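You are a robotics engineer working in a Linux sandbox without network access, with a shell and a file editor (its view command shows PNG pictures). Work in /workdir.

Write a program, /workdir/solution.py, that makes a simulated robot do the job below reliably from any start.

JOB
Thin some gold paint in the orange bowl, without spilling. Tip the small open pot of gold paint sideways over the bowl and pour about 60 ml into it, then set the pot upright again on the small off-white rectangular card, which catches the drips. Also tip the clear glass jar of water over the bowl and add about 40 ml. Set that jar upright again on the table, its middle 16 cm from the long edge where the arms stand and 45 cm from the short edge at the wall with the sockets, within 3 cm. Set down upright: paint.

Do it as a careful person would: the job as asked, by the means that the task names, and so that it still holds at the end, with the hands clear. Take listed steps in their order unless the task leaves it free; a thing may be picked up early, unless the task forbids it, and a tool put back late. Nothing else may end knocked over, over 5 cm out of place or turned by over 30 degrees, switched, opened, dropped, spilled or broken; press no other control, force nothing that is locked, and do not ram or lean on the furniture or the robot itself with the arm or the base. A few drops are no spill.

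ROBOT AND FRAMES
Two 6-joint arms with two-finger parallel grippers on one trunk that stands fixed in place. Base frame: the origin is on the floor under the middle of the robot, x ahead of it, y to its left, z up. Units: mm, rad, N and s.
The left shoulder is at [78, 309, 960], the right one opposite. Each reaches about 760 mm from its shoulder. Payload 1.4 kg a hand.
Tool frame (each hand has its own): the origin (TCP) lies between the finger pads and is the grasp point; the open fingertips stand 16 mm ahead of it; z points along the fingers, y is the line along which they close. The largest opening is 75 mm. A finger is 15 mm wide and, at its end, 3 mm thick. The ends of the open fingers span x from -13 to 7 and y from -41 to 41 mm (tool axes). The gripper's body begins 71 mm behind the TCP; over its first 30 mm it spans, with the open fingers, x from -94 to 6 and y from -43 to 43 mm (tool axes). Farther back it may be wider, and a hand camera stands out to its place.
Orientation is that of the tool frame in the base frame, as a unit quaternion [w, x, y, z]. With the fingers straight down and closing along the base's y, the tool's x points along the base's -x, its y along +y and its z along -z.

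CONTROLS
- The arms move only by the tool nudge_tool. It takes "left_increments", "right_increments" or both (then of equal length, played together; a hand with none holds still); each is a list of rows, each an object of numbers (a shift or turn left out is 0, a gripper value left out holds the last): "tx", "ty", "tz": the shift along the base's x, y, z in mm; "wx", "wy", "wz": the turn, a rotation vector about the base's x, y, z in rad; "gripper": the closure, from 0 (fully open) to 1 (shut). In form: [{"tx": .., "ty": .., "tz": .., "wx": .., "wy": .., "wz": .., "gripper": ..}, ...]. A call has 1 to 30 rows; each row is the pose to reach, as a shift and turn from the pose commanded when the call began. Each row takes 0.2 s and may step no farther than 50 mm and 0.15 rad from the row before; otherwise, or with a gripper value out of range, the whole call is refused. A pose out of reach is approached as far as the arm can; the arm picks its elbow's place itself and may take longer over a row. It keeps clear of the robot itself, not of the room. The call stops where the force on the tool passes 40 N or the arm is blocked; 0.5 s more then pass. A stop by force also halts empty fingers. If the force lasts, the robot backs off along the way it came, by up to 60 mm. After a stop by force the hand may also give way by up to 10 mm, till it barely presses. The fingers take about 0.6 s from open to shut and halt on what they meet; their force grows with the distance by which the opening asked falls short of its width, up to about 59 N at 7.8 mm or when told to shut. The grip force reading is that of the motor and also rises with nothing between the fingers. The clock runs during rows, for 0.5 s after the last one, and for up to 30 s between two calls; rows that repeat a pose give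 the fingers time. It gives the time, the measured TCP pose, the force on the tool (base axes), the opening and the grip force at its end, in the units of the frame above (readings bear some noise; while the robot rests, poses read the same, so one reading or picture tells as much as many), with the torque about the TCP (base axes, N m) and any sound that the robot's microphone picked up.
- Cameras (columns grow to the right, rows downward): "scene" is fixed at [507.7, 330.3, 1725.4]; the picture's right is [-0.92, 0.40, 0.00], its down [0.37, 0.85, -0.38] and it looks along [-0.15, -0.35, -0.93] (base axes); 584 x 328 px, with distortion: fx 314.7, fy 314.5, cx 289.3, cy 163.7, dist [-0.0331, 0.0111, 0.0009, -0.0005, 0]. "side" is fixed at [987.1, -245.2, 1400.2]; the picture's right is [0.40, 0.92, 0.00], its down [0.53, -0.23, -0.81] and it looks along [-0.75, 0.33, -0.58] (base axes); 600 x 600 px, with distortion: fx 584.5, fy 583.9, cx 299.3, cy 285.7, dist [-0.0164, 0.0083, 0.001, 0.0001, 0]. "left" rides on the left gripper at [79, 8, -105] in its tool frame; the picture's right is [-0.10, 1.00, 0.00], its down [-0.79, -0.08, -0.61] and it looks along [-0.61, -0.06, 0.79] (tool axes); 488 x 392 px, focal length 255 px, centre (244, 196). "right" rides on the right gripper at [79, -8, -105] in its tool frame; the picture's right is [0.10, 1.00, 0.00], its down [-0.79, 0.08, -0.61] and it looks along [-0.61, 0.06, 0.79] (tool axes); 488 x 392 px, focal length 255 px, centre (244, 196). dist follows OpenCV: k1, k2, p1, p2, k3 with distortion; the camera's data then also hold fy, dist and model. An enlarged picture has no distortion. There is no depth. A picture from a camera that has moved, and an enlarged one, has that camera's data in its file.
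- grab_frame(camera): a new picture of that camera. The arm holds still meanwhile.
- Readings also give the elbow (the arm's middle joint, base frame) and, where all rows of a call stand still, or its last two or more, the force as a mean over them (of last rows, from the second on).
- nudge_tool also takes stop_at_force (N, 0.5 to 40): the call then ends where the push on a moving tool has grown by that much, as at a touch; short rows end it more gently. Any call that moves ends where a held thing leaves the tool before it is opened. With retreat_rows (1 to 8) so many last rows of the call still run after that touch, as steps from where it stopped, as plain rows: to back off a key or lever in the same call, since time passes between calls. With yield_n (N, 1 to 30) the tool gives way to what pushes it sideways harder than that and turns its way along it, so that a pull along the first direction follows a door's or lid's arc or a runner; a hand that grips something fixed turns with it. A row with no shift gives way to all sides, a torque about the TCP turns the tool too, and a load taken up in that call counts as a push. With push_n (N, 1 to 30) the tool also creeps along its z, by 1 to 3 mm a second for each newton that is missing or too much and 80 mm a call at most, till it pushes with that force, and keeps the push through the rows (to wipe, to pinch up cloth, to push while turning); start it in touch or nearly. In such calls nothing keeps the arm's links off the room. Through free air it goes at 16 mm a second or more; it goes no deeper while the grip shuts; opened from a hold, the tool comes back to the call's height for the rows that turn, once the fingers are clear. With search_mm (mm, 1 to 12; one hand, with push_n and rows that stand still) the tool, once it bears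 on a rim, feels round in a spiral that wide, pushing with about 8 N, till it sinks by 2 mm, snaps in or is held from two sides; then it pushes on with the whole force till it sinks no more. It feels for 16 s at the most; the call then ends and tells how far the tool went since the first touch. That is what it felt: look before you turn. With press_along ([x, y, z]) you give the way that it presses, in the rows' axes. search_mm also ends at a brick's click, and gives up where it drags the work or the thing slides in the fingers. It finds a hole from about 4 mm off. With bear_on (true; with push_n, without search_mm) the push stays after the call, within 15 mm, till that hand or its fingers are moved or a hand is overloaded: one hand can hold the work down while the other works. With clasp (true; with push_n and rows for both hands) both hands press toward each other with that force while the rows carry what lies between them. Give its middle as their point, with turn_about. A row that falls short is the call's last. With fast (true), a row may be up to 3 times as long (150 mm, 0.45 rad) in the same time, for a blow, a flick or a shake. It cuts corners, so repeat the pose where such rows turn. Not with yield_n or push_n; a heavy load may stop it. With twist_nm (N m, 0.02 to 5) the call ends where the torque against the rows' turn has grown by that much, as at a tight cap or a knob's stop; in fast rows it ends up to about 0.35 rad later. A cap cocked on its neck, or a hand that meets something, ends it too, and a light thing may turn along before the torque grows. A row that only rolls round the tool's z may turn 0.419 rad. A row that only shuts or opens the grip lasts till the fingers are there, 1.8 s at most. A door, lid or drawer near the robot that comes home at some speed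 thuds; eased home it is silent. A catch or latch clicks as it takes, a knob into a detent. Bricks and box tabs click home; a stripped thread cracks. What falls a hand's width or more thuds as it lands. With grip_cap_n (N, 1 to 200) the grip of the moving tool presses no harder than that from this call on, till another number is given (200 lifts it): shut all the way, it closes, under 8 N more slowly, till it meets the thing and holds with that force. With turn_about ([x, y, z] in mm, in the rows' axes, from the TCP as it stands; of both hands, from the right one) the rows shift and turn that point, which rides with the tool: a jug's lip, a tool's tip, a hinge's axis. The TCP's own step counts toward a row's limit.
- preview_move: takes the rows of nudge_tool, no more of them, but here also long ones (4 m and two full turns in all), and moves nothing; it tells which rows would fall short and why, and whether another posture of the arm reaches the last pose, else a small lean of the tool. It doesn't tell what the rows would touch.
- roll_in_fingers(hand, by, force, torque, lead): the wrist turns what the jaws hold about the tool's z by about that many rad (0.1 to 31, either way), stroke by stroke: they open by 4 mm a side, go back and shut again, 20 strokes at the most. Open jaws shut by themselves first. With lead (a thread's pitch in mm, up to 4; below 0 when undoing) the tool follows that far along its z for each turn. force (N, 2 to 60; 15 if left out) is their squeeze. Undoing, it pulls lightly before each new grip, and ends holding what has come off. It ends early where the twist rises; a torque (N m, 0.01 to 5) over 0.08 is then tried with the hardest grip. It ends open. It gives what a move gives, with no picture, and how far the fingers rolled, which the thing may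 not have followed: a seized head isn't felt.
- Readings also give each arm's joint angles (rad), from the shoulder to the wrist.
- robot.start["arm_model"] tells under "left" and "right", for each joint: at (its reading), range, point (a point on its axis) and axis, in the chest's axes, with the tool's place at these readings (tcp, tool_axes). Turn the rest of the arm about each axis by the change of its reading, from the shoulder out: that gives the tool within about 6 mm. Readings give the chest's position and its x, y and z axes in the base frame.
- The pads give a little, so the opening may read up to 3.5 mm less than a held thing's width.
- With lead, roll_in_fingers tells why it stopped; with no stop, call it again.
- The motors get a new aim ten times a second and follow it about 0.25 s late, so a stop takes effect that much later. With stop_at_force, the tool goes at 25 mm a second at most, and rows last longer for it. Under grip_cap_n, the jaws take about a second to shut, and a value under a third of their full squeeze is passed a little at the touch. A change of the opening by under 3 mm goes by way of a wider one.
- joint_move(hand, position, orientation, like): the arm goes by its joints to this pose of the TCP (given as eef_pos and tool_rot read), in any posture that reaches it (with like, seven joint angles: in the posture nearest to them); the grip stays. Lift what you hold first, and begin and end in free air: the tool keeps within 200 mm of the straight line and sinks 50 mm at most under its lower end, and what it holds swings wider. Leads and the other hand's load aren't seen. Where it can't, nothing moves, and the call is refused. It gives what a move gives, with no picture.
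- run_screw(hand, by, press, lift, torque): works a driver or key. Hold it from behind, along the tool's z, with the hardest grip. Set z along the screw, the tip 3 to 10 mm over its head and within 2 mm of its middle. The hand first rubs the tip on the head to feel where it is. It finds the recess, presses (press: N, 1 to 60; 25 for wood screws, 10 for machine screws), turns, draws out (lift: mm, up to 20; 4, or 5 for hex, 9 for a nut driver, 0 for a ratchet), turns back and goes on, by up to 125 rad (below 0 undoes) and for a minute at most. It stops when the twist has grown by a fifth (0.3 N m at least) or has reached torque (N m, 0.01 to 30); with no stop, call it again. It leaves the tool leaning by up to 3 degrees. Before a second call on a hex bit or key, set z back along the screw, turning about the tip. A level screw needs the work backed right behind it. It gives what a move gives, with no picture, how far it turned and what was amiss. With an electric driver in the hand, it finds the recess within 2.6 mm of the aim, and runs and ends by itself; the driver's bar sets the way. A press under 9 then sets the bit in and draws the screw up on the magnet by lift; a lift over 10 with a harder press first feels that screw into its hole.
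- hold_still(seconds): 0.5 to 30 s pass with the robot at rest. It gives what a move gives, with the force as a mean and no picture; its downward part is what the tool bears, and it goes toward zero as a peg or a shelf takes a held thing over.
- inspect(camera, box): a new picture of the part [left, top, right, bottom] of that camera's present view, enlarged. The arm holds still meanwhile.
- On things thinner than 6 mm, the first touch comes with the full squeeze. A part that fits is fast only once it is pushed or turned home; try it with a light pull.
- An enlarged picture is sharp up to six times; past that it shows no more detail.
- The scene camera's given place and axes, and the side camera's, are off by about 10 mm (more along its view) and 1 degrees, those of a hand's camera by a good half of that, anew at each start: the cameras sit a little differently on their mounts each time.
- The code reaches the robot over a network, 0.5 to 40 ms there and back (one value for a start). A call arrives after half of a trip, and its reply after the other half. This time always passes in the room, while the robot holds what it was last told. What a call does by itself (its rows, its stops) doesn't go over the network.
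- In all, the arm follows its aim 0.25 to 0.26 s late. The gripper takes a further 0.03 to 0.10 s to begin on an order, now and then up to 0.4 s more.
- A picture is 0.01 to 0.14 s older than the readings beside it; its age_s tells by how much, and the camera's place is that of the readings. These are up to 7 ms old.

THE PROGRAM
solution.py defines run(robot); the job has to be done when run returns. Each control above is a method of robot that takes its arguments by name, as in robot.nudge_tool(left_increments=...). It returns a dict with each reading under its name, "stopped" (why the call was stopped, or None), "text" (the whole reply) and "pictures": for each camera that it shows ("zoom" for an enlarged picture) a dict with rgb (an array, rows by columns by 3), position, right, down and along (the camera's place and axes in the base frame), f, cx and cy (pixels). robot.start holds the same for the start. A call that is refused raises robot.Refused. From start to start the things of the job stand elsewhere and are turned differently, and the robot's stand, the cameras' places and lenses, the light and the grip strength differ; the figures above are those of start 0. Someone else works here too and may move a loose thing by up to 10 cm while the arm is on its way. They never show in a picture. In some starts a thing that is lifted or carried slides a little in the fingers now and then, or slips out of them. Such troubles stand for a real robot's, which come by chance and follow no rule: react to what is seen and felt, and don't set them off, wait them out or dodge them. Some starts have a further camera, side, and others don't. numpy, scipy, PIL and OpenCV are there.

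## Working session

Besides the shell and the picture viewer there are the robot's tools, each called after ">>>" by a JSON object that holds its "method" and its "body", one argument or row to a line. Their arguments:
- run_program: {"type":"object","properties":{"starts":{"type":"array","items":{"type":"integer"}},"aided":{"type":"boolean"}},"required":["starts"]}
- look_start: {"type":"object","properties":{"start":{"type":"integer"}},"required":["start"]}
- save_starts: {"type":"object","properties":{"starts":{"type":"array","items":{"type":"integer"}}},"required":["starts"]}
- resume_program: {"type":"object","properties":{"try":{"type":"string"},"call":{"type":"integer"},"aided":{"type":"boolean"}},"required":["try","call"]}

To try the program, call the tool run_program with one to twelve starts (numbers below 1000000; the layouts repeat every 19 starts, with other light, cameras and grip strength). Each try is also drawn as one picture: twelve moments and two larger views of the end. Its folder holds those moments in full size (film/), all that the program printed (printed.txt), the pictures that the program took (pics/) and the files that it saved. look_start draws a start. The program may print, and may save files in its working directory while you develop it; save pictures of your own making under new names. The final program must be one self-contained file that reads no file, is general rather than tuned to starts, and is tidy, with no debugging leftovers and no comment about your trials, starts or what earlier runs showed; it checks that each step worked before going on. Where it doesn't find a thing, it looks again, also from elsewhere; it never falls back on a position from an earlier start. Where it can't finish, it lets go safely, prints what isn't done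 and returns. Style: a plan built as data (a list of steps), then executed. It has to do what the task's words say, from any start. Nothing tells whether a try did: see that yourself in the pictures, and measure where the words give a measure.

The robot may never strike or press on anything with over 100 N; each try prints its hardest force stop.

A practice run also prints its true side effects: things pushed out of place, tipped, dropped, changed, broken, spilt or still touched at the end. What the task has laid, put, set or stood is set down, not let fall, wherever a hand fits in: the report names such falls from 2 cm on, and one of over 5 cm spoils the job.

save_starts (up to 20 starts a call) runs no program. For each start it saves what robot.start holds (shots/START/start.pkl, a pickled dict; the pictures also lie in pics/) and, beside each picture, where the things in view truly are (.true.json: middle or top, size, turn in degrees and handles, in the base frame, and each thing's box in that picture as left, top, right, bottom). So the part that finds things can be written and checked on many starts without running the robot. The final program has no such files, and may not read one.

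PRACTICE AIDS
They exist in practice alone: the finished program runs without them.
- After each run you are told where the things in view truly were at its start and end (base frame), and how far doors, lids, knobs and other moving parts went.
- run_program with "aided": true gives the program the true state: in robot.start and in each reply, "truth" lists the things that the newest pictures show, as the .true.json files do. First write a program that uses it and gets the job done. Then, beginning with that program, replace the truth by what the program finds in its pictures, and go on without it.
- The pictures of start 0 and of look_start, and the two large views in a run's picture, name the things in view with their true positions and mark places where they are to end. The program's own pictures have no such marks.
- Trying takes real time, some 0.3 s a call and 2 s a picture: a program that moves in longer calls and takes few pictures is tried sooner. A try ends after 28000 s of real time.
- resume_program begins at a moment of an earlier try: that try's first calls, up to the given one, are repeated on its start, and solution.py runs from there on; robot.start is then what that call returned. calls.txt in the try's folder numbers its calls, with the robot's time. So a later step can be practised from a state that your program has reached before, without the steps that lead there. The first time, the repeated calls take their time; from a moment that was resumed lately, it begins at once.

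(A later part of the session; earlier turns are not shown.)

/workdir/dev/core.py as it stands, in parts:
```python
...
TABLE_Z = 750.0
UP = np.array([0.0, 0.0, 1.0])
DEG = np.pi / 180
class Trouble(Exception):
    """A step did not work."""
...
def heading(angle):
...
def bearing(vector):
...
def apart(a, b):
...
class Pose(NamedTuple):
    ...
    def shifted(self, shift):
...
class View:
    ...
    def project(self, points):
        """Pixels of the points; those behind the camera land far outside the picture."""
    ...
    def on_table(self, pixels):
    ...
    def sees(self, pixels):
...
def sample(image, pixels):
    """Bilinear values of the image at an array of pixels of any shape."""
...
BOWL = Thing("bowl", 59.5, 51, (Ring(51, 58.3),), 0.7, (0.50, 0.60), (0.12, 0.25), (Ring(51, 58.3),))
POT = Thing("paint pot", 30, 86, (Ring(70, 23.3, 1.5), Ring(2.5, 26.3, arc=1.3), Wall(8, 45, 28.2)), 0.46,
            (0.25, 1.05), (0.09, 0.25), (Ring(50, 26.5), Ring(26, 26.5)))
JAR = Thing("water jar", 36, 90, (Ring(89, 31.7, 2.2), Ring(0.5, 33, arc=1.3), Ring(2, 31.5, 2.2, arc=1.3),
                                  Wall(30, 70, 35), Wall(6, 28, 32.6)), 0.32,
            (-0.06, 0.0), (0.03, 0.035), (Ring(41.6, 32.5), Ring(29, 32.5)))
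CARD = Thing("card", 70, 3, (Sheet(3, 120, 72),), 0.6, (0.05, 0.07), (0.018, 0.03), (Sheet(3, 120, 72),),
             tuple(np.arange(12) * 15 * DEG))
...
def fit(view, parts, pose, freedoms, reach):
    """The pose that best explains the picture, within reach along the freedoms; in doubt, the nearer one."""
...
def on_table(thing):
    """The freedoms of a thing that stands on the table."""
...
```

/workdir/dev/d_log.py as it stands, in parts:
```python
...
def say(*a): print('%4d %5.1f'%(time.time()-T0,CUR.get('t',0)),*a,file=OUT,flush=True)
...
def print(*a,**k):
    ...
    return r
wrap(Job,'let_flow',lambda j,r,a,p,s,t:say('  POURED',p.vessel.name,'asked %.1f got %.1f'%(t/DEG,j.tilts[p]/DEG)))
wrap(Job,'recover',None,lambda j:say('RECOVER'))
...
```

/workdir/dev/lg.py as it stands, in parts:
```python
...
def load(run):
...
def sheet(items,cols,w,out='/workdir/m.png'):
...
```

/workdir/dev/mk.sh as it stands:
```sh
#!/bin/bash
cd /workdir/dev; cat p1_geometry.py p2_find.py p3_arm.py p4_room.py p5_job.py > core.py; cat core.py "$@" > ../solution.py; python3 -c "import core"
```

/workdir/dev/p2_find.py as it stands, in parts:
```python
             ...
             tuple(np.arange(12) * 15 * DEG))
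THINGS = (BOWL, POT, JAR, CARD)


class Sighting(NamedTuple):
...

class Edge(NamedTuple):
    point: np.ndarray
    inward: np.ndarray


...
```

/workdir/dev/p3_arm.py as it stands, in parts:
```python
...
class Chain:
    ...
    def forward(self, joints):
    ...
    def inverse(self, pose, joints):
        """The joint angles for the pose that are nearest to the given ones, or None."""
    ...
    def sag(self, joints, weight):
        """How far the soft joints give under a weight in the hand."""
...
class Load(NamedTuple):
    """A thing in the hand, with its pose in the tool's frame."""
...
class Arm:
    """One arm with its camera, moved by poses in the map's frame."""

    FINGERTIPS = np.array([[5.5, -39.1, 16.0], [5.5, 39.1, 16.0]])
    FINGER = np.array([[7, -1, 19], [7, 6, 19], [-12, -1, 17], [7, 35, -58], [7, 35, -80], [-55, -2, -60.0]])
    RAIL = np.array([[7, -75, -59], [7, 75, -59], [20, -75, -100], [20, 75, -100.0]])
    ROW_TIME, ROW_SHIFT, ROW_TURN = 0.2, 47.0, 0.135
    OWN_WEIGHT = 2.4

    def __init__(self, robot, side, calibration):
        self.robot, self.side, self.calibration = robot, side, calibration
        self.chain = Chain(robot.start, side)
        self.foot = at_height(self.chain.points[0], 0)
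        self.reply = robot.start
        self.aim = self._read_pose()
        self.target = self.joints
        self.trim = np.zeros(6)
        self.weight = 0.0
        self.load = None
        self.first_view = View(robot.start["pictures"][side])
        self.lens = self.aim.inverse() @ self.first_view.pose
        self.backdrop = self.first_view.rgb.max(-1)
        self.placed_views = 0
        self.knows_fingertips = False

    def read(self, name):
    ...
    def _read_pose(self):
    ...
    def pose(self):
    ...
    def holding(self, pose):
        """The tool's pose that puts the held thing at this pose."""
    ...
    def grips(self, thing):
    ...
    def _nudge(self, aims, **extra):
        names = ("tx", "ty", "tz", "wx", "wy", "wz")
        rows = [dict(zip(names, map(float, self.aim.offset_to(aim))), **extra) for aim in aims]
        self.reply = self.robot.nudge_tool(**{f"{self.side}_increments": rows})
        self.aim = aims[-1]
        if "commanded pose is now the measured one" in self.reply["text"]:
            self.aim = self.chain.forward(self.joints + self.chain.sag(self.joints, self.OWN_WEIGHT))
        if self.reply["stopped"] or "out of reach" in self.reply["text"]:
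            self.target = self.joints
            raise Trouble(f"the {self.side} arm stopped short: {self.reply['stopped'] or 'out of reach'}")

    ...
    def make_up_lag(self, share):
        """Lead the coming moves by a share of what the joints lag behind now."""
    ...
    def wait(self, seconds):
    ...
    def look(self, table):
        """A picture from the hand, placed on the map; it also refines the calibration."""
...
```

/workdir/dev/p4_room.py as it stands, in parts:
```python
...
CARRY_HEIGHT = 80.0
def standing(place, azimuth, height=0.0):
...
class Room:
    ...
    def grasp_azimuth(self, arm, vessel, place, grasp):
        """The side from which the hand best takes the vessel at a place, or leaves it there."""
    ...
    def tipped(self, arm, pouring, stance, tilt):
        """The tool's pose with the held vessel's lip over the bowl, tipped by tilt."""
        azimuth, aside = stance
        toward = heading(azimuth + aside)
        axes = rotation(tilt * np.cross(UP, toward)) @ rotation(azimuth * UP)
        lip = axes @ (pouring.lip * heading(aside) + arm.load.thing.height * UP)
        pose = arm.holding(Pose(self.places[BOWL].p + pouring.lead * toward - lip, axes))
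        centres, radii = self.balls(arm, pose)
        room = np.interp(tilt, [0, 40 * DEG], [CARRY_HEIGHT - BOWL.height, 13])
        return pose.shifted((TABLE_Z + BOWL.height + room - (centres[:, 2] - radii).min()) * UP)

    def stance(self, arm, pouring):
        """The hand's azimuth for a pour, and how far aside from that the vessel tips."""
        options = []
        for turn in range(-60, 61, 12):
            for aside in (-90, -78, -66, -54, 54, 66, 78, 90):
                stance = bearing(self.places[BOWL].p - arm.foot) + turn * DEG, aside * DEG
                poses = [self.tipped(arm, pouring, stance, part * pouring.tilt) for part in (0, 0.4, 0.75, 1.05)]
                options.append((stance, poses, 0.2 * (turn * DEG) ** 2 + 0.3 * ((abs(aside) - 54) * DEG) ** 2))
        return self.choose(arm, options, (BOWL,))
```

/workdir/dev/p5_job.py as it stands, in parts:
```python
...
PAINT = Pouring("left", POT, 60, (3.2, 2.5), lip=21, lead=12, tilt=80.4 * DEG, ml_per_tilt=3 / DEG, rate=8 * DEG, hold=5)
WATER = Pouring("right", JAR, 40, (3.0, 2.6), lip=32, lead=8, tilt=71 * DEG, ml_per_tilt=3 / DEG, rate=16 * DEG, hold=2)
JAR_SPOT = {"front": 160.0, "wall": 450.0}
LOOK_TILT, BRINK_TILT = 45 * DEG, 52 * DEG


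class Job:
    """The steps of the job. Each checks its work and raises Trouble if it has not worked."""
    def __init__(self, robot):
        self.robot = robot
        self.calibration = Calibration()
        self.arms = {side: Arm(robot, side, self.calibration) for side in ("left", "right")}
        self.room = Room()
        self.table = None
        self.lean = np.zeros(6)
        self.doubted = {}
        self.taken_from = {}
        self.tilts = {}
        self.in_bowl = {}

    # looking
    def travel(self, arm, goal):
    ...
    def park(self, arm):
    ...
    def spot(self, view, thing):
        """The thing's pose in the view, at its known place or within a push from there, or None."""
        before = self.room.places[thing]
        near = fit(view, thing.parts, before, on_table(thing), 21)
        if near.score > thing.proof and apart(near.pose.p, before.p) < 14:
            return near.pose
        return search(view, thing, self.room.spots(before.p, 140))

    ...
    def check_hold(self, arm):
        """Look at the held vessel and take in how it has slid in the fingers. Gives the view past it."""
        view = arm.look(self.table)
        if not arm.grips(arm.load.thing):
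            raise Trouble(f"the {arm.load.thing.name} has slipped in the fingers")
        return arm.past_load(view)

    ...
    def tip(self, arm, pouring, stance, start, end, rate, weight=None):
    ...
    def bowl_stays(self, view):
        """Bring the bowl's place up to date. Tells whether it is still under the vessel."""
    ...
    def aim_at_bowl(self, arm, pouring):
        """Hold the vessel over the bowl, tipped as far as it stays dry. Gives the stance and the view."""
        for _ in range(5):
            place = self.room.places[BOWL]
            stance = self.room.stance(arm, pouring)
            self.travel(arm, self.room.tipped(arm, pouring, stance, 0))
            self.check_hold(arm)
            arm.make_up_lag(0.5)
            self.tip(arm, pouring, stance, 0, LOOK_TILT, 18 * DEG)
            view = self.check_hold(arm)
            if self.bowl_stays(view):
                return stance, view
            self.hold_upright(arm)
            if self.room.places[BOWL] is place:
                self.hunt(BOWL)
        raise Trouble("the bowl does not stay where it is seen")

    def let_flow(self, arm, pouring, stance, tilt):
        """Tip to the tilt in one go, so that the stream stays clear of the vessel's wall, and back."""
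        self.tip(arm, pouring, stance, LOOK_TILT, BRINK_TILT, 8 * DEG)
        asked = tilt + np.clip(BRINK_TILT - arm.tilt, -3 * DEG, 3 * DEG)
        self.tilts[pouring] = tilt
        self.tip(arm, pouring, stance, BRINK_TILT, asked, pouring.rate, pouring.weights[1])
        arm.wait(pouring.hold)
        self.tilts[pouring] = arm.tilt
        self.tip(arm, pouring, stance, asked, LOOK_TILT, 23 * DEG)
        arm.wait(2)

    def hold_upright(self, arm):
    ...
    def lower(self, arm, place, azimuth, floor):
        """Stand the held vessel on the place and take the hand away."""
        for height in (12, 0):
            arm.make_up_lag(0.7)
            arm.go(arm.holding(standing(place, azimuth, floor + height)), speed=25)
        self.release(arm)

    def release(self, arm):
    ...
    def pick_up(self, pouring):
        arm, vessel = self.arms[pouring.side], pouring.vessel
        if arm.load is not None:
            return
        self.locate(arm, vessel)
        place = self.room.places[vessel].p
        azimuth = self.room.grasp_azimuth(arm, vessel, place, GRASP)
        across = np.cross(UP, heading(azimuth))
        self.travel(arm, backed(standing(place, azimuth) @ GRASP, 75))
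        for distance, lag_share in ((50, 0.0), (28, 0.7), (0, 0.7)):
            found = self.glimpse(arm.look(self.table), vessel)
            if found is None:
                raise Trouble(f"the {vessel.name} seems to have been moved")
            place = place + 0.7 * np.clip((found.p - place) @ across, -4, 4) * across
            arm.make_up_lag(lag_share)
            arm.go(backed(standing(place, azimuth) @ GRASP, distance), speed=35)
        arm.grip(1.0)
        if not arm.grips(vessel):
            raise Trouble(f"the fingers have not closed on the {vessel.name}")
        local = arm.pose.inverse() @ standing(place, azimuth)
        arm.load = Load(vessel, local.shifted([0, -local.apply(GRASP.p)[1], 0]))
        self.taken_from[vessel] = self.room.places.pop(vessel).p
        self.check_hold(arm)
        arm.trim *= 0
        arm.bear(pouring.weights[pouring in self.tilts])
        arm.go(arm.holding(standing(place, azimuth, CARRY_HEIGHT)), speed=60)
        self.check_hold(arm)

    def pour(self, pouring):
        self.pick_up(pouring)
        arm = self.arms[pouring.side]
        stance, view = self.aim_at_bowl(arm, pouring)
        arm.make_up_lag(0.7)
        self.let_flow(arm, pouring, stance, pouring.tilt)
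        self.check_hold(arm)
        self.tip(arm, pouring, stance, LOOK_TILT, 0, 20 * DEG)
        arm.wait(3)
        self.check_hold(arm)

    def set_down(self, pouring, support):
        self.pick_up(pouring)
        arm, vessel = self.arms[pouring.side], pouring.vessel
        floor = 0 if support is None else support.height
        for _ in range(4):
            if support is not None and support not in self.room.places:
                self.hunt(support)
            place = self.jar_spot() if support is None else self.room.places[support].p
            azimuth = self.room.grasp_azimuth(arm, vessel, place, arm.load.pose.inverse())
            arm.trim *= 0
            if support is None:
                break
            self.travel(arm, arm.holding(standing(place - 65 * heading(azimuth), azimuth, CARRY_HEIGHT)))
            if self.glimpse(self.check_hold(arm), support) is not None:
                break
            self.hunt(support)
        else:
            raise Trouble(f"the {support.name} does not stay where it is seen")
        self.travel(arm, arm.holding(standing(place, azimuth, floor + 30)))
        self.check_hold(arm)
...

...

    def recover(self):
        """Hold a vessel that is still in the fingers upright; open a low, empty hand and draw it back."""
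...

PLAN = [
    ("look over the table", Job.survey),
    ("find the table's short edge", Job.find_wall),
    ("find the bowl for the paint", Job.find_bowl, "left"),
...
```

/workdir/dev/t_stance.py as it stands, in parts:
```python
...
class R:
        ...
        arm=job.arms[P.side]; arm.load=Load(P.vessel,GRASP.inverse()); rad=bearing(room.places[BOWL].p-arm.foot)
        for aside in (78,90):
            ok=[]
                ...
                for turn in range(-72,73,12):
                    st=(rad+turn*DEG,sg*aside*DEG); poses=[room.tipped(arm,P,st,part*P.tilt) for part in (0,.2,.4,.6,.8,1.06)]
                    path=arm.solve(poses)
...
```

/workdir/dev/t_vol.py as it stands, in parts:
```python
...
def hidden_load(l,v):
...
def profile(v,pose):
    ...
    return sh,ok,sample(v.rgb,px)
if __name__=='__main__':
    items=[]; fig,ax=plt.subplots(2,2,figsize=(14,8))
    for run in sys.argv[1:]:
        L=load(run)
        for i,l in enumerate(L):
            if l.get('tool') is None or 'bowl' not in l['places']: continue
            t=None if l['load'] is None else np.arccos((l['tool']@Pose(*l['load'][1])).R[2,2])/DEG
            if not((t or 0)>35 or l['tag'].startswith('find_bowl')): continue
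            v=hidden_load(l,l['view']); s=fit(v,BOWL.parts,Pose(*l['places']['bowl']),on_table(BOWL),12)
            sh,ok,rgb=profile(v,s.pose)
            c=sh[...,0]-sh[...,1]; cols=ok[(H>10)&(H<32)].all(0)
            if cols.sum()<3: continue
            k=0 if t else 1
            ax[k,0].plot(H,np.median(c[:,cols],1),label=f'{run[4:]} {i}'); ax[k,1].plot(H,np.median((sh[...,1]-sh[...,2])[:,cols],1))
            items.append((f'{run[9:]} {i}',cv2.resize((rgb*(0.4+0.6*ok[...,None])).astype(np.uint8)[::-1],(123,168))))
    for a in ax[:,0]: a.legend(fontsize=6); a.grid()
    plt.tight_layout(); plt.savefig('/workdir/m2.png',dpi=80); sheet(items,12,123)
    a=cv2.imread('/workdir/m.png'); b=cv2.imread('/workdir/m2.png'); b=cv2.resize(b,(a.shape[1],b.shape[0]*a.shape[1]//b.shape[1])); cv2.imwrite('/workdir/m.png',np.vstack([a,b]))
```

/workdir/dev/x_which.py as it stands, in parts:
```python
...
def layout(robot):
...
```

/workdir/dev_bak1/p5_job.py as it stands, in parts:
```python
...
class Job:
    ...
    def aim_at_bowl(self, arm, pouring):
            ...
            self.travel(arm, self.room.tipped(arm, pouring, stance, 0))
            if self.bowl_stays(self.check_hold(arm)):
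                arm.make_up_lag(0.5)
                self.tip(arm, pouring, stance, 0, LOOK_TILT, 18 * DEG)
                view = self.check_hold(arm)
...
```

```bash
cd /workdir/dev && cat > t_glimpse.py <<'E'
from lg import *
from t_vol import hidden_load
import glob,os,sys
np.set_printoptions(precision=2,suppress=True,linewidth=200)
rng=np.random.default_rng(0); R={}
for run in sorted(glob.glob('../runs/01[1-9]_*')):
    L=load(os.path.basename(run))
    for i,l in enumerate(L):
        if l.get('tool') is None: continue
        th=None
        if l['tag'].endswith('pick_up'): th=POT if l['side']=='left' else JAR
        elif l['tag']=='set_down>check_hold' and l['side']=='left' and l['tool'].p[2]>855: th=CARD
        if th is None or th.name not in l['places']: continue
        v=hidden_load(l,l['view']); p=Pose(*l['places'][th.name])
        s=fit(v,th.parts,p,on_table(th),21); R.setdefault((th.name,'there'),[]).append((s.score,apart(s.pose.p,p.p)))
        for k in range(3):
            q=p.shifted(heading(rng.uniform(0,6.28))*rng.uniform(25,100))
            s=fit(v,th.parts,q,on_table(th),21); R.setdefault((th.name,'away'),[]).append((s.score if apart(s.pose.p,q.p)<14 else 0,apart(s.pose.p,q.p)))
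for k,a in sorted(R.items()):
    a=np.array(a); print(k,len(a),np.percentile(a[:,0],[0,5,25,50,75,90,95,100]),'dist',np.percentile(a[:,1],[50,90,100]))
E
sed -i '/matplotlib/d' t_vol.py; python3 t_glimpse.py
```

```text
('card', 'away') 33 [0.   0.   0.   0.   0.27 0.41 0.48 0.51] dist [18.92 25.57 27.66]
('card', 'there') 11 [0.34 0.42 0.53 0.66 0.75 0.76 0.81 0.85] dist [ 2.78 13.16 17.36]
('paint pot', 'away') 117 [0.   0.   0.   0.   0.   0.29 0.37 0.57] dist [20.03 27.35 31.61]
('paint pot', 'there') 39 [0.55 0.61 0.67 0.75 0.8  0.87 0.89 0.9 ] dist [2.79 6.58 9.4 ]
('water jar', 'away') 99 [-0.1   0.    0.    0.    0.1   0.2   0.22  0.33] dist [19.24 27.24 31.16]
('water jar', 'there') 33 [0.31 0.33 0.4  0.47 0.5  0.54 0.55 0.56] dist [4.53 8.69 9.81]
```

```bash
cd /workdir/dev && python3 - <<'E'
s=open('t_vol.py').read()
s=s[:s.index("if __name__")]+'''if __name__=='__main__':
    items=[]
    for run in sys.argv[1:]:
        L=load(run)
        for i,l in enumerate(L):
            if l.get('tool') is None or 'bowl' not in l['places']: continue
            t=None if l['load'] is None else np.arccos(min(1,(l['tool']@Pose(*l['load'][1])).R[2,2]))/DEG
            if not((t or 0)>35 or l['tag'].startswith('find_bowl')): continue
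            v=hidden_load(l,l['view']); s=fit(v,BOWL.parts,Pose(*l['places']['bowl']),on_table(BOWL),12)
            sh,ok,rgb=profile(v,s.pose)
            im=cv2.resize((rgb*(0.3+0.7*ok[...,None])).astype(np.uint8)[::-1],(123,168)); im=np.hstack([im,np.full((168,60,3),255,np.uint8)])
            cols=ok[(H>10)&(H<32)].all(0)
            if cols.sum()>2:
                c=np.median((sh[...,0]-sh[...,1])[:,cols],1); cv2.polylines(im,[np.c_[123+c*55,167-np.arange(len(H))].astype(np.int32)],False,(0,0,0))
            for h in (10,20,30): cv2.line(im,(118,167-4*(h-3)),(128,167-4*(h-3)),(0,0,255))
            items.append((f'{run[9:]} {i}',im))
    sheet(items,7,183)
'''
open('t_vol.py','w').write(s)
E
python3 t_vol.py 011_start38 011_start45 012_start69 012_start70
```

```text
(no output)
```

View /workdir/m.png

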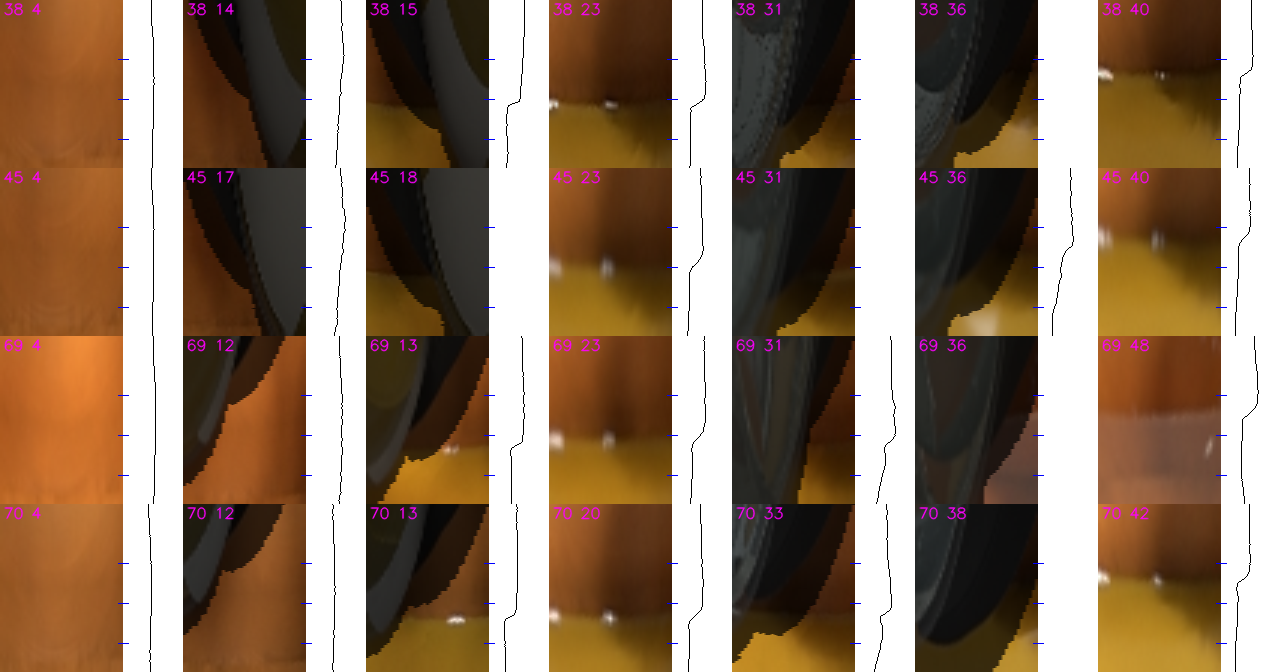

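```bash
cd /workdir/dev && cat > t_vol2.py <<'E'
from lg import *
from t_vol import hidden_load
import sys,glob,os,warnings
warnings.simplefilter('ignore')
def level(view,bowl):
    heights=np.arange(7,42,0.25)
    radii=np.interp(heights,[5,16.5,23,51],[38.5,43.5,46,56])
    around=np.array([heading(bearing(bowl.p-view.pose.p)+t) for t in np.linspace(-50,50,41)*DEG])
    pixels=view.project(bowl.p+radii[:,None,None]*around+heights[:,None,None]*UP)
    shade=np.log(sample(view.rgb.astype(np.float32),pixels)+6)
    red=np.where(view.sees(pixels),shade[...,0]-shade[...,1],np.nan)
    steps=np.nan_to_num(np.nanmedian(red[10:]-red[:-10],axis=1)); steps=np.convolve(steps,np.ones(7)/7,'same')
    return heights[steps.argmax()+5],steps.max()
if __name__=='__main__':
  for run in sorted(sum((glob.glob('../runs/'+a) for a in sys.argv[1:]),[])):
    run=os.path.basename(run); L=load(run); out=[]
    for i,l in enumerate(L):
        if l.get('tool') is None or 'bowl' not in l['places']: continue
        t=None if l['load'] is None else np.arccos(min(1,(l['tool']@Pose(*l['load'][1])).R[2,2]))/DEG
        if not((l['tag'].startswith('pour') and 'pick_up' not in l['tag']) or l['tag'].startswith('find_bowl')) or 'real bowl' in l['places']: continue
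        if t and t>20: continue
        v=hidden_load(l,l['view']); s=fit(v,BOWL.parts,Pose(*l['places']['bowl']),on_table(BOWL),9)
        h,c=level(v,s.pose); o='%s%d %.1f'%('top' if t is None else l['side'][0],i,h)
        if t is None:
            s3=fit(v,BOWL.parts,s.pose,np.eye(6)[:3],3); o+='/%.1f dz%.1f'%(level(v,s3.pose)[0],s3.pose.p[2]-750)
        out.append(o+' (%.2f)'%c if c>0.06 else '-%.2f'%c)
    print(run[9:],' | '.join(out))
E
python3 t_vol2.py '011_start38' 011_start45 '012_*'
```

```text
38 -0.01 | -0.02 | -0.02 | l16 16.8 (0.22) | top23 19.0/19.5 dz-0.1 (0.19) | r30 18.0 (0.20) | r37 25.0 (0.18) | top40 26.5/26.5 dz0.0 (0.19)
45 -0.01 | -0.01 | l19 17.5 (0.21) | top23 20.8/20.8 dz0.0 (0.14) | r30 18.5 (0.18) | r37 24.2 (0.17) | top40 27.5/27.8 dz-0.4 (0.12)
57 -0.01 | -0.02 | l14 17.2 (0.22) | top18 19.0/19.2 dz-0.2 (0.17) | top35 20.0/20.0 dz0.0 (0.17)
59 -0.01 | -0.01 | l14 16.8 (0.18) | top18 19.8/19.0 dz0.6 (0.16) | top35 19.2/19.2 dz0.0 (0.16)
64 -0.01 | -0.02 | l14 16.0 (0.21) | top18 18.5/18.2 dz0.2 (0.17) | top35 19.0/19.0 dz0.0 (0.17)
66 -0.01 | -0.01 | l14 17.8 (0.21) | top18 21.5/21.0 dz1.4 (0.15) | top39 19.5/19.8 dz0.8 (0.14)
69 -0.01 | -0.01 | l14 17.5 (0.20) | top23 19.5/20.2 dz-2.0 (0.15) | r30 17.8 (0.18) | r37 24.2 (0.28) | top48 25.8/26.2 dz-1.1 (0.20)
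70 -0.01 | -0.02 | l14 16.2 (0.18) | top20 17.0/17.5 dz-1.0 (0.15) | r32 16.2 (0.16) | r39 24.5 (0.17) | top42 26.2/26.2 dz0.0 (0.15)
```

```bash
cd /workdir/dev && python3 - <<'E'
def sub(f,pairs):
    s=open(f).read()
    for a,b in pairs:
        assert s.count(a)==1,(f,a,s.count(a)); s=s.replace(a,b)
    open(f,'w').write(s)
sub('p3_arm.py',[("self.aim = self.chain.forward(self.joints + self.chain.sag(self.joints, self.OWN_WEIGHT))","self.aim = self._read_pose()"),("    OWN_WEIGHT = 2.4\n","")])
sub('p2_find.py',[('''class Edge(NamedTuple):''','''def content(view, bowl):
    """The millilitres in the bowl, from where the orange of its far wall meets the liquid."""
    heights = np.arange(7, 42, 0.25)
    radii = np.interp(heights, BOWL_DEPTHS, BOWL_RADII)
    bowl = fit(view, BOWL.parts, bowl, on_table(BOWL), 9).pose
    around = np.array([heading(bearing(bowl.p - view.pose.p) + turn) for turn in np.linspace(-50, 50, 41) * DEG])
    pixels = view.project(bowl.p + radii[:, None, None] * around + heights[:, None, None] * UP)
    shade, shown = np.log(sample(view.rgb, pixels) + 6.0), view.sees(pixels)
    redness = np.ma.array(shade[..., 0] - shade[..., 1], mask=~shown)
    steps = np.convolve(np.ma.median(redness[10:] - redness[:-10], axis=1).filled(0), np.ones(7) / 7, "same")
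    return np.interp(heights[steps.argmax() + 5], BOWL_DEPTHS, BOWL_VOLUMES) if steps.max() > 0.06 else 0.0


class Edge(NamedTuple):'''),
('''THINGS = (BOWL, POT, JAR, CARD)
''','''THINGS = (BOWL, POT, JAR, CARD)
BOWL_DEPTHS, BOWL_RADII, BOWL_VOLUMES = (5, 16.5, 23, 51), (38.5, 43.5, 46, 56), (0, 57, 99, 330)
''')])
sub('p4_room.py',[("room = np.interp(tilt, [0, 40 * DEG], [CARRY_HEIGHT - BOWL.height, 13])","room = np.interp(tilt, np.array([0, 45, 62]) * DEG, [64, 22, 13])"),
('''        """The hand's azimuth for a pour, and how far aside from that the vessel tips."""''','''        """The hand's azimuth for a pour, and how far aside from that the vessel tips.

        Squarely sideways is best: then a turn of the vessel between the pads does not change its tilt.
        """'''),
("(-90, -78, -66, -54, 54, 66, 78, 90)","(-90, -78, -66, 66, 78, 90)"),
("for part in (0, 0.4, 0.75, 1.05)]","for part in (0, 0.4, 0.75, 1.08)]"),
("0.2 * (turn * DEG) ** 2 + 0.3 * ((abs(aside) - 54) * DEG) ** 2","0.2 * (turn * DEG) ** 2 + (90 - abs(aside)) / 80")])
s=open('p5_job.py').read()
a=s.index("    def pour(self, pouring):"); b=s.index("    def set_down(")
s=s[:a]+'''    def pour(self, pouring):
        """Pour to the tilt that gives the amount; a further attempt adds what the bowl's level shows to be missing."""
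        self.pick_up(pouring)
        arm = self.arms[pouring.side]
        stance, before = self.aim_at_bowl(arm, pouring)
        wanted = self.wanted.setdefault(pouring, before + pouring.amount)
        if wanted - before > SHORTFALL:
            tilt = pouring.tilt
            if pouring in self.reached:
                tilt = min(self.reached[pouring] + (wanted - before) / pouring.ml_per_tilt,
                           tilt + MOST_TOP_UP / pouring.ml_per_tilt)
            self.let_flow(arm, pouring, stance, tilt)
        self.tip(arm, pouring, stance, LOOK_TILT, 0, 20 * DEG)
        arm.wait(3)
        missing = wanted - content(self.check_hold(arm), self.room.places[BOWL])
        if missing > SHORTFALL:
            raise Trouble(f"about {missing:.0f} ml are missing in the bowl")
        print(f"The bowl's level shows about {pouring.amount - missing:.0f} ml from the {pouring.vessel.name}.")

'''+s[b:]
a=s.index("    def recover(self):"); b=s.index("\n\nPLAN = [")
s=s[:a]+'''    def put_back(self, arm):
        place = self.taken_from[arm.load.thing]
        azimuth = self.room.grasp_azimuth(arm, arm.load.thing, place, arm.load.pose.inverse())
        self.travel(arm, arm.holding(standing(place, azimuth, 30)))
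        self.lower(arm, place, azimuth, 0)

    def recover(self):
        """Hold a vessel upright, or put it back if the hold is poor; open a low, empty hand and draw it back."""
        for arm in self.arms.values():
            arm.wait(0.5)
            arm.trim *= 0
            if arm.load is not None and arm.read("finger_gap") > 25:
                self.hold_upright(arm)
                if not arm.grips(arm.load.thing):
                    self.put_back(arm)
            elif arm.load is not None or arm.pose.p[2] < TABLE_Z + 90:
                self.release(arm)

    def let_go(self):
        """Stand held vessels back where they were taken from, and take the hands away."""
        for arm in self.arms.values():
            if arm.load is not None:
                self.put_back(arm)
            self.park(arm)
'''+s[b:]
open('p5_job.py','w').write(s)
sub('p5_job.py',[("        self.tilts = {}\n        self.in_bowl = {}\n","        self.wanted = {}\n        self.reached = {}\n"),
("LOOK_TILT, BRINK_TILT = 45 * DEG, 52 * DEG\n","LOOK_TILT, BRINK_TILT = 45 * DEG, 52 * DEG\nSHORTFALL, MOST_TOP_UP = 14.0, 20.0\n"),
("lead=8, tilt=71 * DEG, ml_per_tilt=3 / DEG","lead=11, tilt=69 * DEG, ml_per_tilt=4.5 / DEG"),
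('''        if near.score > thing.proof and apart(near.pose.p, before.p) < 14:
            return near.pose
        if thing in self.doubted''','''        if near.score > 0.85 * thing.proof and apart(near.pose.p, before.p) < 14:
            return near.pose
        if thing in self.doubted'''),
('''        """Look at the held vessel and take in how it has slid in the fingers. Gives the view past it."""
        view = arm.look(self.table)
        if not arm.grips(arm.load.thing):
            raise Trouble(f"the {arm.load.thing.name} has slipped in the fingers")
''','''        """Look at the held vessel and take it in if it has clearly slid down. Gives the view past it."""
        view, vessel = arm.look(self.table), arm.load.thing
        if not arm.grips(vessel):
            raise Trouble(f"the {vessel.name} has slipped in the fingers")
        held = arm.pose @ arm.load.pose
        seen = fit(view, vessel.parts, held, np.r_[held.R[:, 2], 0, 0, 0][None], 24)
        if seen.score > vessel.proof and (held.p - seen.pose.p) @ held.R[:, 2] > 8:
            arm.load = Load(vessel, arm.pose.inverse() @ seen.pose)
'''),
("Gives the stance and the view.","Gives the stance and the bowl's content."),
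('''            self.check_hold(arm)
            arm.make_up_lag(0.5)
''','''            upright = self.check_hold(arm)
            arm.make_up_lag(0.5)
'''),
('''            view = self.check_hold(arm)
            if self.bowl_stays(view):
                return stance, view
''','''            if self.bowl_stays(self.check_hold(arm)):
                return stance, content(upright, self.room.places[BOWL])
'''),
('''        self.tip(arm, pouring, stance, LOOK_TILT, BRINK_TILT, 8 * DEG)
''','''        arm.make_up_lag(0.7)
        self.tip(arm, pouring, stance, LOOK_TILT, BRINK_TILT, 8 * DEG)
'''),
("        self.tilts[pouring] = tilt\n",""),
("        self.tilts[pouring] = arm.tilt\n","        self.reached[pouring] = arm.tilt\n"),
("pouring in self.tilts","pouring in self.reached")])
sub('d_log.py',[("j.tilts[p]","j.reached[p]")])
E
cat > x_watch.py <<'E'
# per layout: (paint mode, paint tilt, water mode, water tilt)
VAR={0:('table',80.4,None,0),7:('table',76,None,0),12:('table',84,None,0),8:('bowl',80.4,'table',69),3:('bowl',76,'table',69),18:('bowl',84,'table',71)}
SHORTFALL=-1000
_pour=Job.pour; _stays=Job.bowl_stays; _content=content
def content(view,bowl):
    r=_content(view,bowl); say('  CONTENT %.1f'%r); return r
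def pour(self,pouring):
    global SHORTFALL
    pm,pt,wm,wt=VAR[layout(self.robot)]
    mode,t=(pm,pt) if pouring is PAINT else (wm,wt)
    self.pick_up(pouring); pouring=pouring._replace(tilt=t*DEG)
    if mode=='table':
        real=self.room.places[BOWL]; other=BOWL._replace(name='real bowl'); self.room.places[other]=real; self.room.places[BOWL]=standing(self.taken_from[pouring.vessel],0)
        Job.bowl_stays=lambda *a:True
    try: _pour(self,pouring)
    except Trouble as e:
        if 'missing' not in str(e): raise
    if mode=='table': Job.bowl_stays=_stays; self.room.places[BOWL]=real; del self.room.places[other]
PLAN=[(n,{_pour:pour}.get(s,s),*a) for n,s,*a in PLAN]
_run2=run
def run(robot):
    if VAR[layout(robot)][2] is None: del PLAN[7:]
    _run2(robot)
E
./mk.sh d_log.py x_which.py x_watch.py; sed -i 's/for aside in (78,90)/for aside in (90,)/; s/(0,.2,.4,.6,.8,1.06)/(0,.2,.4,.6,.8,1.08)/' t_stance.py; python3 t_stance.py | tr '\n' ';'; python3 -c "print([n%19 for n in (76,83,88,84,79,94)])"
```

```text
0 paint90 n=10 (-1, 0, 54) | water90 n=12 (-1, 0, 53);1 paint90 n=13 (-1, 0, 57) | water90 n=16 (-1, 0, 127);2 paint90 n= 6 (-1, 0, 35) | water90 n=20 (-1, 0, 82);3 paint90 n= 7 (-1, 0, 30) | water90 n=20 (-1, 0, 113);4 paint90 n=16 (-1, 0, 100) | water90 n=20 (-1, 0, 106);5 paint90 n=12 (-1, 0, 58) | water90 n=20 (-1, 0, 105);6 paint90 n=14 (-1, 0, 104) | water90 n=20 (-1, 0, 115);7 paint90 n=10 (-1, 0, 52) | water90 n=10 (-1, 0, 33);8 paint90 n= 4 (-1, 0, 28) | water90 n= 7 (1, 0, 57);9 paint90 n=18 (-1, 0, 77) | water90 n=20 (-1, 0, 118);10 paint90 n=16 (-1, 0, 79) | water90 n=20 (-1, 0, 106);11 paint90 n=16 (-1, 0, 92) | water90 n=20 (-1, 0, 118);12 paint90 n=18 (-1, 0, 70) | water90 n=16 (-1, 0, 128);13 paint90 n=18 (-1, 0, 68) | water90 n=20 (-1,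 0, 91);14 paint90 n= 8 (-1, 0, 41) | water90 n=20 (-1, 0, 124);15 paint90 n=14 (-1, 0, 90) | water90 n=20 (-1, 0, 124);16 paint90 n=10 (-1, 0, 118) | water90 n=14 (-1, 0, 127);17 paint90 n=18 (-1, 0, 65) | water90 n=20 (-1, 0, 119);18 paint90 n= 8 (-1, 0, 100) | water90 n=12 (-1, 0, 133);[0, 7, 12, 8, 3, 18]
```

>>> {"method": "run_program", "body": {
  "starts": [76,83,88,84,79,94],
  "aided": true
}}

```text
start 76: the program ran to its end; ended at 150 s after 58 calls; force stops 0; side effects: spilled 58 ml or g; something was spilt; picture: runs/013_start76/film.png
truly, at the start (base frame, mm): poster paint jar middle [506.0, 75.0, 793.0], turned 27.0 degrees; bead bowl middle [372.0, -78.0, 775.0], turned 0.0 degrees; cardboard gift tag middle [535.0, 270.0, 751.0], turned -113.0 degrees; rinsing jar middle [373.0, -270.0, 795.0], turned -104.0 degrees; craft table front top [445.0, 20.0, 750.0], turned -90.0 degrees; lid middle [380.0, 170.0, 757.0], turned -90.0 degrees
truly, at the end (base frame, mm): poster paint jar middle [535.0, 269.0, 795.0], turned 51.0 degrees; bead bowl middle [372.0, -78.0, 775.0], turned 0.0 degrees; cardboard gift tag middle [535.0, 270.0, 751.0], turned -113.0 degrees; rinsing jar middle [373.0, -270.0, 795.0], turned -104.0 degrees; craft table front top [445.0, 20.0, 750.0], turned -90.0 degrees; lid middle [380.0, 170.0, 757.0], turned -90.0 degrees
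truly, parts that move: socket switch turns from 0 (shut) to 16 (open) degrees: 0 at the start, 0 to 0 on the way, 0 at the end; glue gun trigger turns from 0 (shut) to 16 (open) degrees: -0 at the start, -0 to -0 on the way, -0 at the end; glue gun stand turns from 0 (shut) to 135 (open) degrees: -0 at the start, -0 to -0 on the way, -0 at the end
Done.

start 83: the program ran to its end; ended at 204 s after 86 calls; force stops 0; side effects: spilled 47 ml or g; something was spilt; picture: runs/013_start83/film.png
truly, at the start (base frame, mm): poster paint jar middle [512.0, -27.0, 793.0], turned 156.0 degrees; bead bowl middle [351.0, -91.0, 775.0], turned -26.0 degrees; cardboard gift tag middle [467.0, 205.0, 751.0], turned -101.0 degrees; rinsing jar middle [334.0, -357.0, 795.0], turned 54.0 degrees; craft table front top [395.0, 20.0, 750.0], turned -90.0 degrees; lid middle [330.0, 170.0, 757.0], turned -90.0 degrees; plain cardboard petal middle [604.0, 525.0, 751.0], turned -76.0 degrees; glue gun stand middle [643.0, -193.0, 766.0], turned to -0.0 degrees (shut 0.0, open 135.0); loaded glue stick middle [703.0, -287.0, 868.0], turned 124.0 degrees; glue gun middle [681.0, -254.0, 778.0], turned 124.0 degrees
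truly, at the end (base frame, mm): poster paint jar middle [473.0, 206.0, 795.0], turned -179.0 degrees; bead bowl middle [351.0, -91.0, 775.0], turned -26.0 degrees; cardboard gift tag middle [469.0, 207.0, 751.0], turned -101.0 degrees; rinsing jar middle [334.0, -357.0, 795.0], turned 54.0 degrees; craft table front top [395.0, 20.0, 750.0], turned -90.0 degrees; socket switch middle [602.0, -708.0, 920.0], turned to 0.0 degrees (shut 0.0, open 16.0); lid middle [330.0, 170.0, 757.0], turned -90.0 degrees
truly, parts that move: glue gun stand turns from 0 (shut) to 135 (open) degrees: -0 at the start, -0 to -0 on the way, -0 at the end; socket switch turns from 0 (shut) to 16 (open) degrees: 0 at the start, 0 to 0 on the way, 0 at the end; glue gun trigger turns from 0 (shut) to 16 (open) degrees: -0 at the start, -0 to -0 on the way, -0 at the end
Trouble in the step 'set the paint pot on the card': the paint pot does not stand on its place.
Done.

start 88: the program ran to its end; ended at 155 s after 58 calls; force stops 0; side effects: spilled 68 ml or g; something was spilt; picture: runs/013_start88/film.png
truly, at the start (base frame, mm): poster paint jar middle [497.0, 146.0, 793.0], turned 43.0 degrees; bead bowl middle [499.0, 17.0, 775.0], turned 103.0 degrees; cardboard gift tag middle [388.0, 380.0, 751.0], turned -124.0 degrees; rinsing jar middle [359.0, -168.0, 795.0], turned -95.0 degrees; craft table front top [395.0, 120.0, 750.0], turned -90.0 degrees; lid middle [330.0, 270.0, 757.0], turned -90.0 degrees
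truly, at the end (base frame, mm): poster paint jar middle [388.0, 379.0, 795.0], turned 141.0 degrees; bead bowl middle [499.0, 17.0, 775.0], turned 103.0 degrees; cardboard gift tag middle [388.0, 380.0, 751.0], turned -124.0 degrees; rinsing jar middle [359.0, -168.0, 795.0], turned -95.0 degrees; craft table front top [395.0, 120.0, 750.0], turned -90.0 degrees; lid middle [330.0, 270.0, 757.0], turned -90.0 degrees; socket switch middle [602.0, -608.0, 920.0], turned to 0.0 degrees (shut 0.0, open 16.0); glue gun plug middle [690.0, -607.0, 920.0], turned 180.0 degrees
truly, parts that move: socket switch turns from 0 (shut) to 16 (open) degrees: 0 at the start, 0 to 0 on the way, 0 at the end; glue gun switch slides from 0 (shut) to 9 (open) mm: -0 at the start, -0 to -0 on the way, -0 at the end; glue gun stand turns from 0 (shut) to 135 (open) degrees: -0 at the start, -0 to -0 on the way, -0 at the end
Done.

start 84: the program ran to its end; ended at 237 s after 96 calls; force stops 0; side effects: spilled 40 ml or g; something was spilt; picture: runs/013_start84/film.png
truly, at the start (base frame, mm): poster paint jar middle [471.0, 97.0, 793.0], turned -179.0 degrees; bead bowl middle [325.0, -58.0, 775.0], turned -77.0 degrees; cardboard gift tag middle [448.0, 259.0, 751.0], turned 61.0 degrees; rinsing jar middle [329.0, -213.0, 795.0], turned 155.0 degrees; craft table front top [395.0, 70.0, 750.0], turned -90.0 degrees; lid middle [330.0, 220.0, 757.0], turned -90.0 degrees; glue gun stand middle [643.0, -143.0, 766.0], turned to -0.0 degrees (shut 0.0, open 135.0); plain cardboard petal middle [604.0, 575.0, 751.0], turned -76.0 degrees; loaded glue stick middle [703.0, -237.0, 868.0], turned 124.0 degrees
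truly, at the end (base frame, mm): poster paint jar middle [447.0, 260.0, 795.0], turned -158.0 degrees; bead bowl middle [325.0, -58.0, 775.0], turned -77.0 degrees; cardboard gift tag middle [448.0, 259.0, 751.0], turned 61.0 degrees; rinsing jar middle [433.0, -222.0, 795.0], turned 108.0 degrees; craft table front top [395.0, 70.0, 750.0], turned -90.0 degrees; lid middle [330.0, 220.0, 757.0], turned -90.0 degrees; socket switch middle [602.0, -658.0, 920.0], turned to 0.0 degrees (shut 0.0, open 16.0)
truly, parts that move: glue gun stand turns from 0 (shut) to 135 (open) degrees: -0 at the start, -0 to -0 on the way, -0 at the end; socket switch turns from 0 (shut) to 16 (open) degrees: 0 at the start, 0 to 0 on the way, 0 at the end; glue gun trigger turns from 0 (shut) to 16 (open) degrees: -0 at the start, -0 to -0 on the way, -0 at the end; glue gun switch slides from 0 (shut) to 9 (open) mm: -0 at the start, -0 to -0 on the way, -0 at the end
Done.

start 79: the program ran to its end; ended at 297 s after 126 calls; force stops 0; side effects: spilled 44 ml or g; something was spilt; picture: runs/013_start79/film.png
truly, at the start (base frame, mm): poster paint jar middle [504.0, 88.0, 793.0], turned 29.0 degrees; bead bowl middle [514.0, -149.0, 775.0], turned 27.0 degrees; cardboard gift tag middle [543.0, 256.0, 751.0], turned 110.0 degrees; rinsing jar middle [382.0, -245.0, 795.0], turned -88.0 degrees; craft table front top [445.0, 20.0, 750.0], turned -90.0 degrees; lid middle [380.0, 170.0, 757.0], turned -90.0 degrees
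truly, at the end (base frame, mm): poster paint jar middle [554.0, 255.0, 795.0], turned 42.0 degrees; bead bowl middle [513.0, -151.0, 775.0], turned 26.0 degrees; cardboard gift tag middle [545.0, 256.0, 751.0], turned 110.0 degrees; rinsing jar middle [484.0, -274.0, 795.0], turned -92.0 degrees; craft table front top [445.0, 20.0, 750.0], turned -90.0 degrees; lid middle [380.0, 170.0, 757.0], turned -90.0 degrees
truly, parts that move: glue gun trigger turns from 0 (shut) to 16 (open) degrees: -0 at the start, -0 to -0 on the way, -0 at the end; glue gun stand turns from 0 (shut) to 135 (open) degrees: -0 at the start, -0 to -0 on the way, -0 at the end; socket switch turns from 0 (shut) to 16 (open) degrees: 0 at the start, 0 to 0 on the way, 0 at the end; glue gun switch slides from 0 (shut) to 9 (open) mm: -0 at the start, -0 to -0 on the way, -0 at the end
Trouble in the step 'pick up the water jar': the right arm stopped short: stopped in row 8 (right hand): the held thing left the tool; the commanded pose is now the measured one.
Trouble in the step 'pick up the water jar': the water jar seems to have been moved.
Done.

start 94: the program ran to its end; ended at 242 s after 97 calls; force stops 0; side effects: spilled 52 ml or g; something was spilt; picture: runs/013_start94/film.png
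truly, at the start (base frame, mm): poster paint jar middle [456.0, 44.0, 793.0], turned 132.0 degrees; bead bowl middle [604.0, -28.0, 775.0], turned -73.0 degrees; cardboard gift tag middle [555.0, 307.0, 751.0], turned 92.0 degrees; rinsing jar middle [404.0, -247.0, 795.0], turned 121.0 degrees; craft table front top [495.0, 70.0, 750.0], turned -90.0 degrees; lid middle [430.0, 220.0, 757.0], turned -90.0 degrees
truly, at the end (base frame, mm): poster paint jar middle [562.0, 306.0, 795.0], turned 166.0 degrees; bead bowl middle [604.0, -28.0, 775.0], turned -73.0 degrees; cardboard gift tag middle [555.0, 307.0, 751.0], turned 92.0 degrees; rinsing jar middle [532.0, -234.0, 795.0], turned 96.0 degrees; craft table front top [495.0, 70.0, 750.0], turned -90.0 degrees; lid middle [430.0, 220.0, 757.0], turned -90.0 degrees
truly, parts that move: socket switch turns from 0 (shut) to 16 (open) degrees: 0 at the start, 0 to 0 on the way, 0 at the end; glue gun trigger turns from 0 (shut) to 16 (open) degrees: -0 at the start, -0 to -0 on the way, -0 at the end; glue gun stand turns from 0 (shut) to 135 (open) degrees: -0 at the start, -0 to -0 on the way, -0 at the end; glue gun switch slides from 0 (shut) to 9 (open) mm: -0 at the start, -0 to -0 on the way, -0 at the end
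Done.
```

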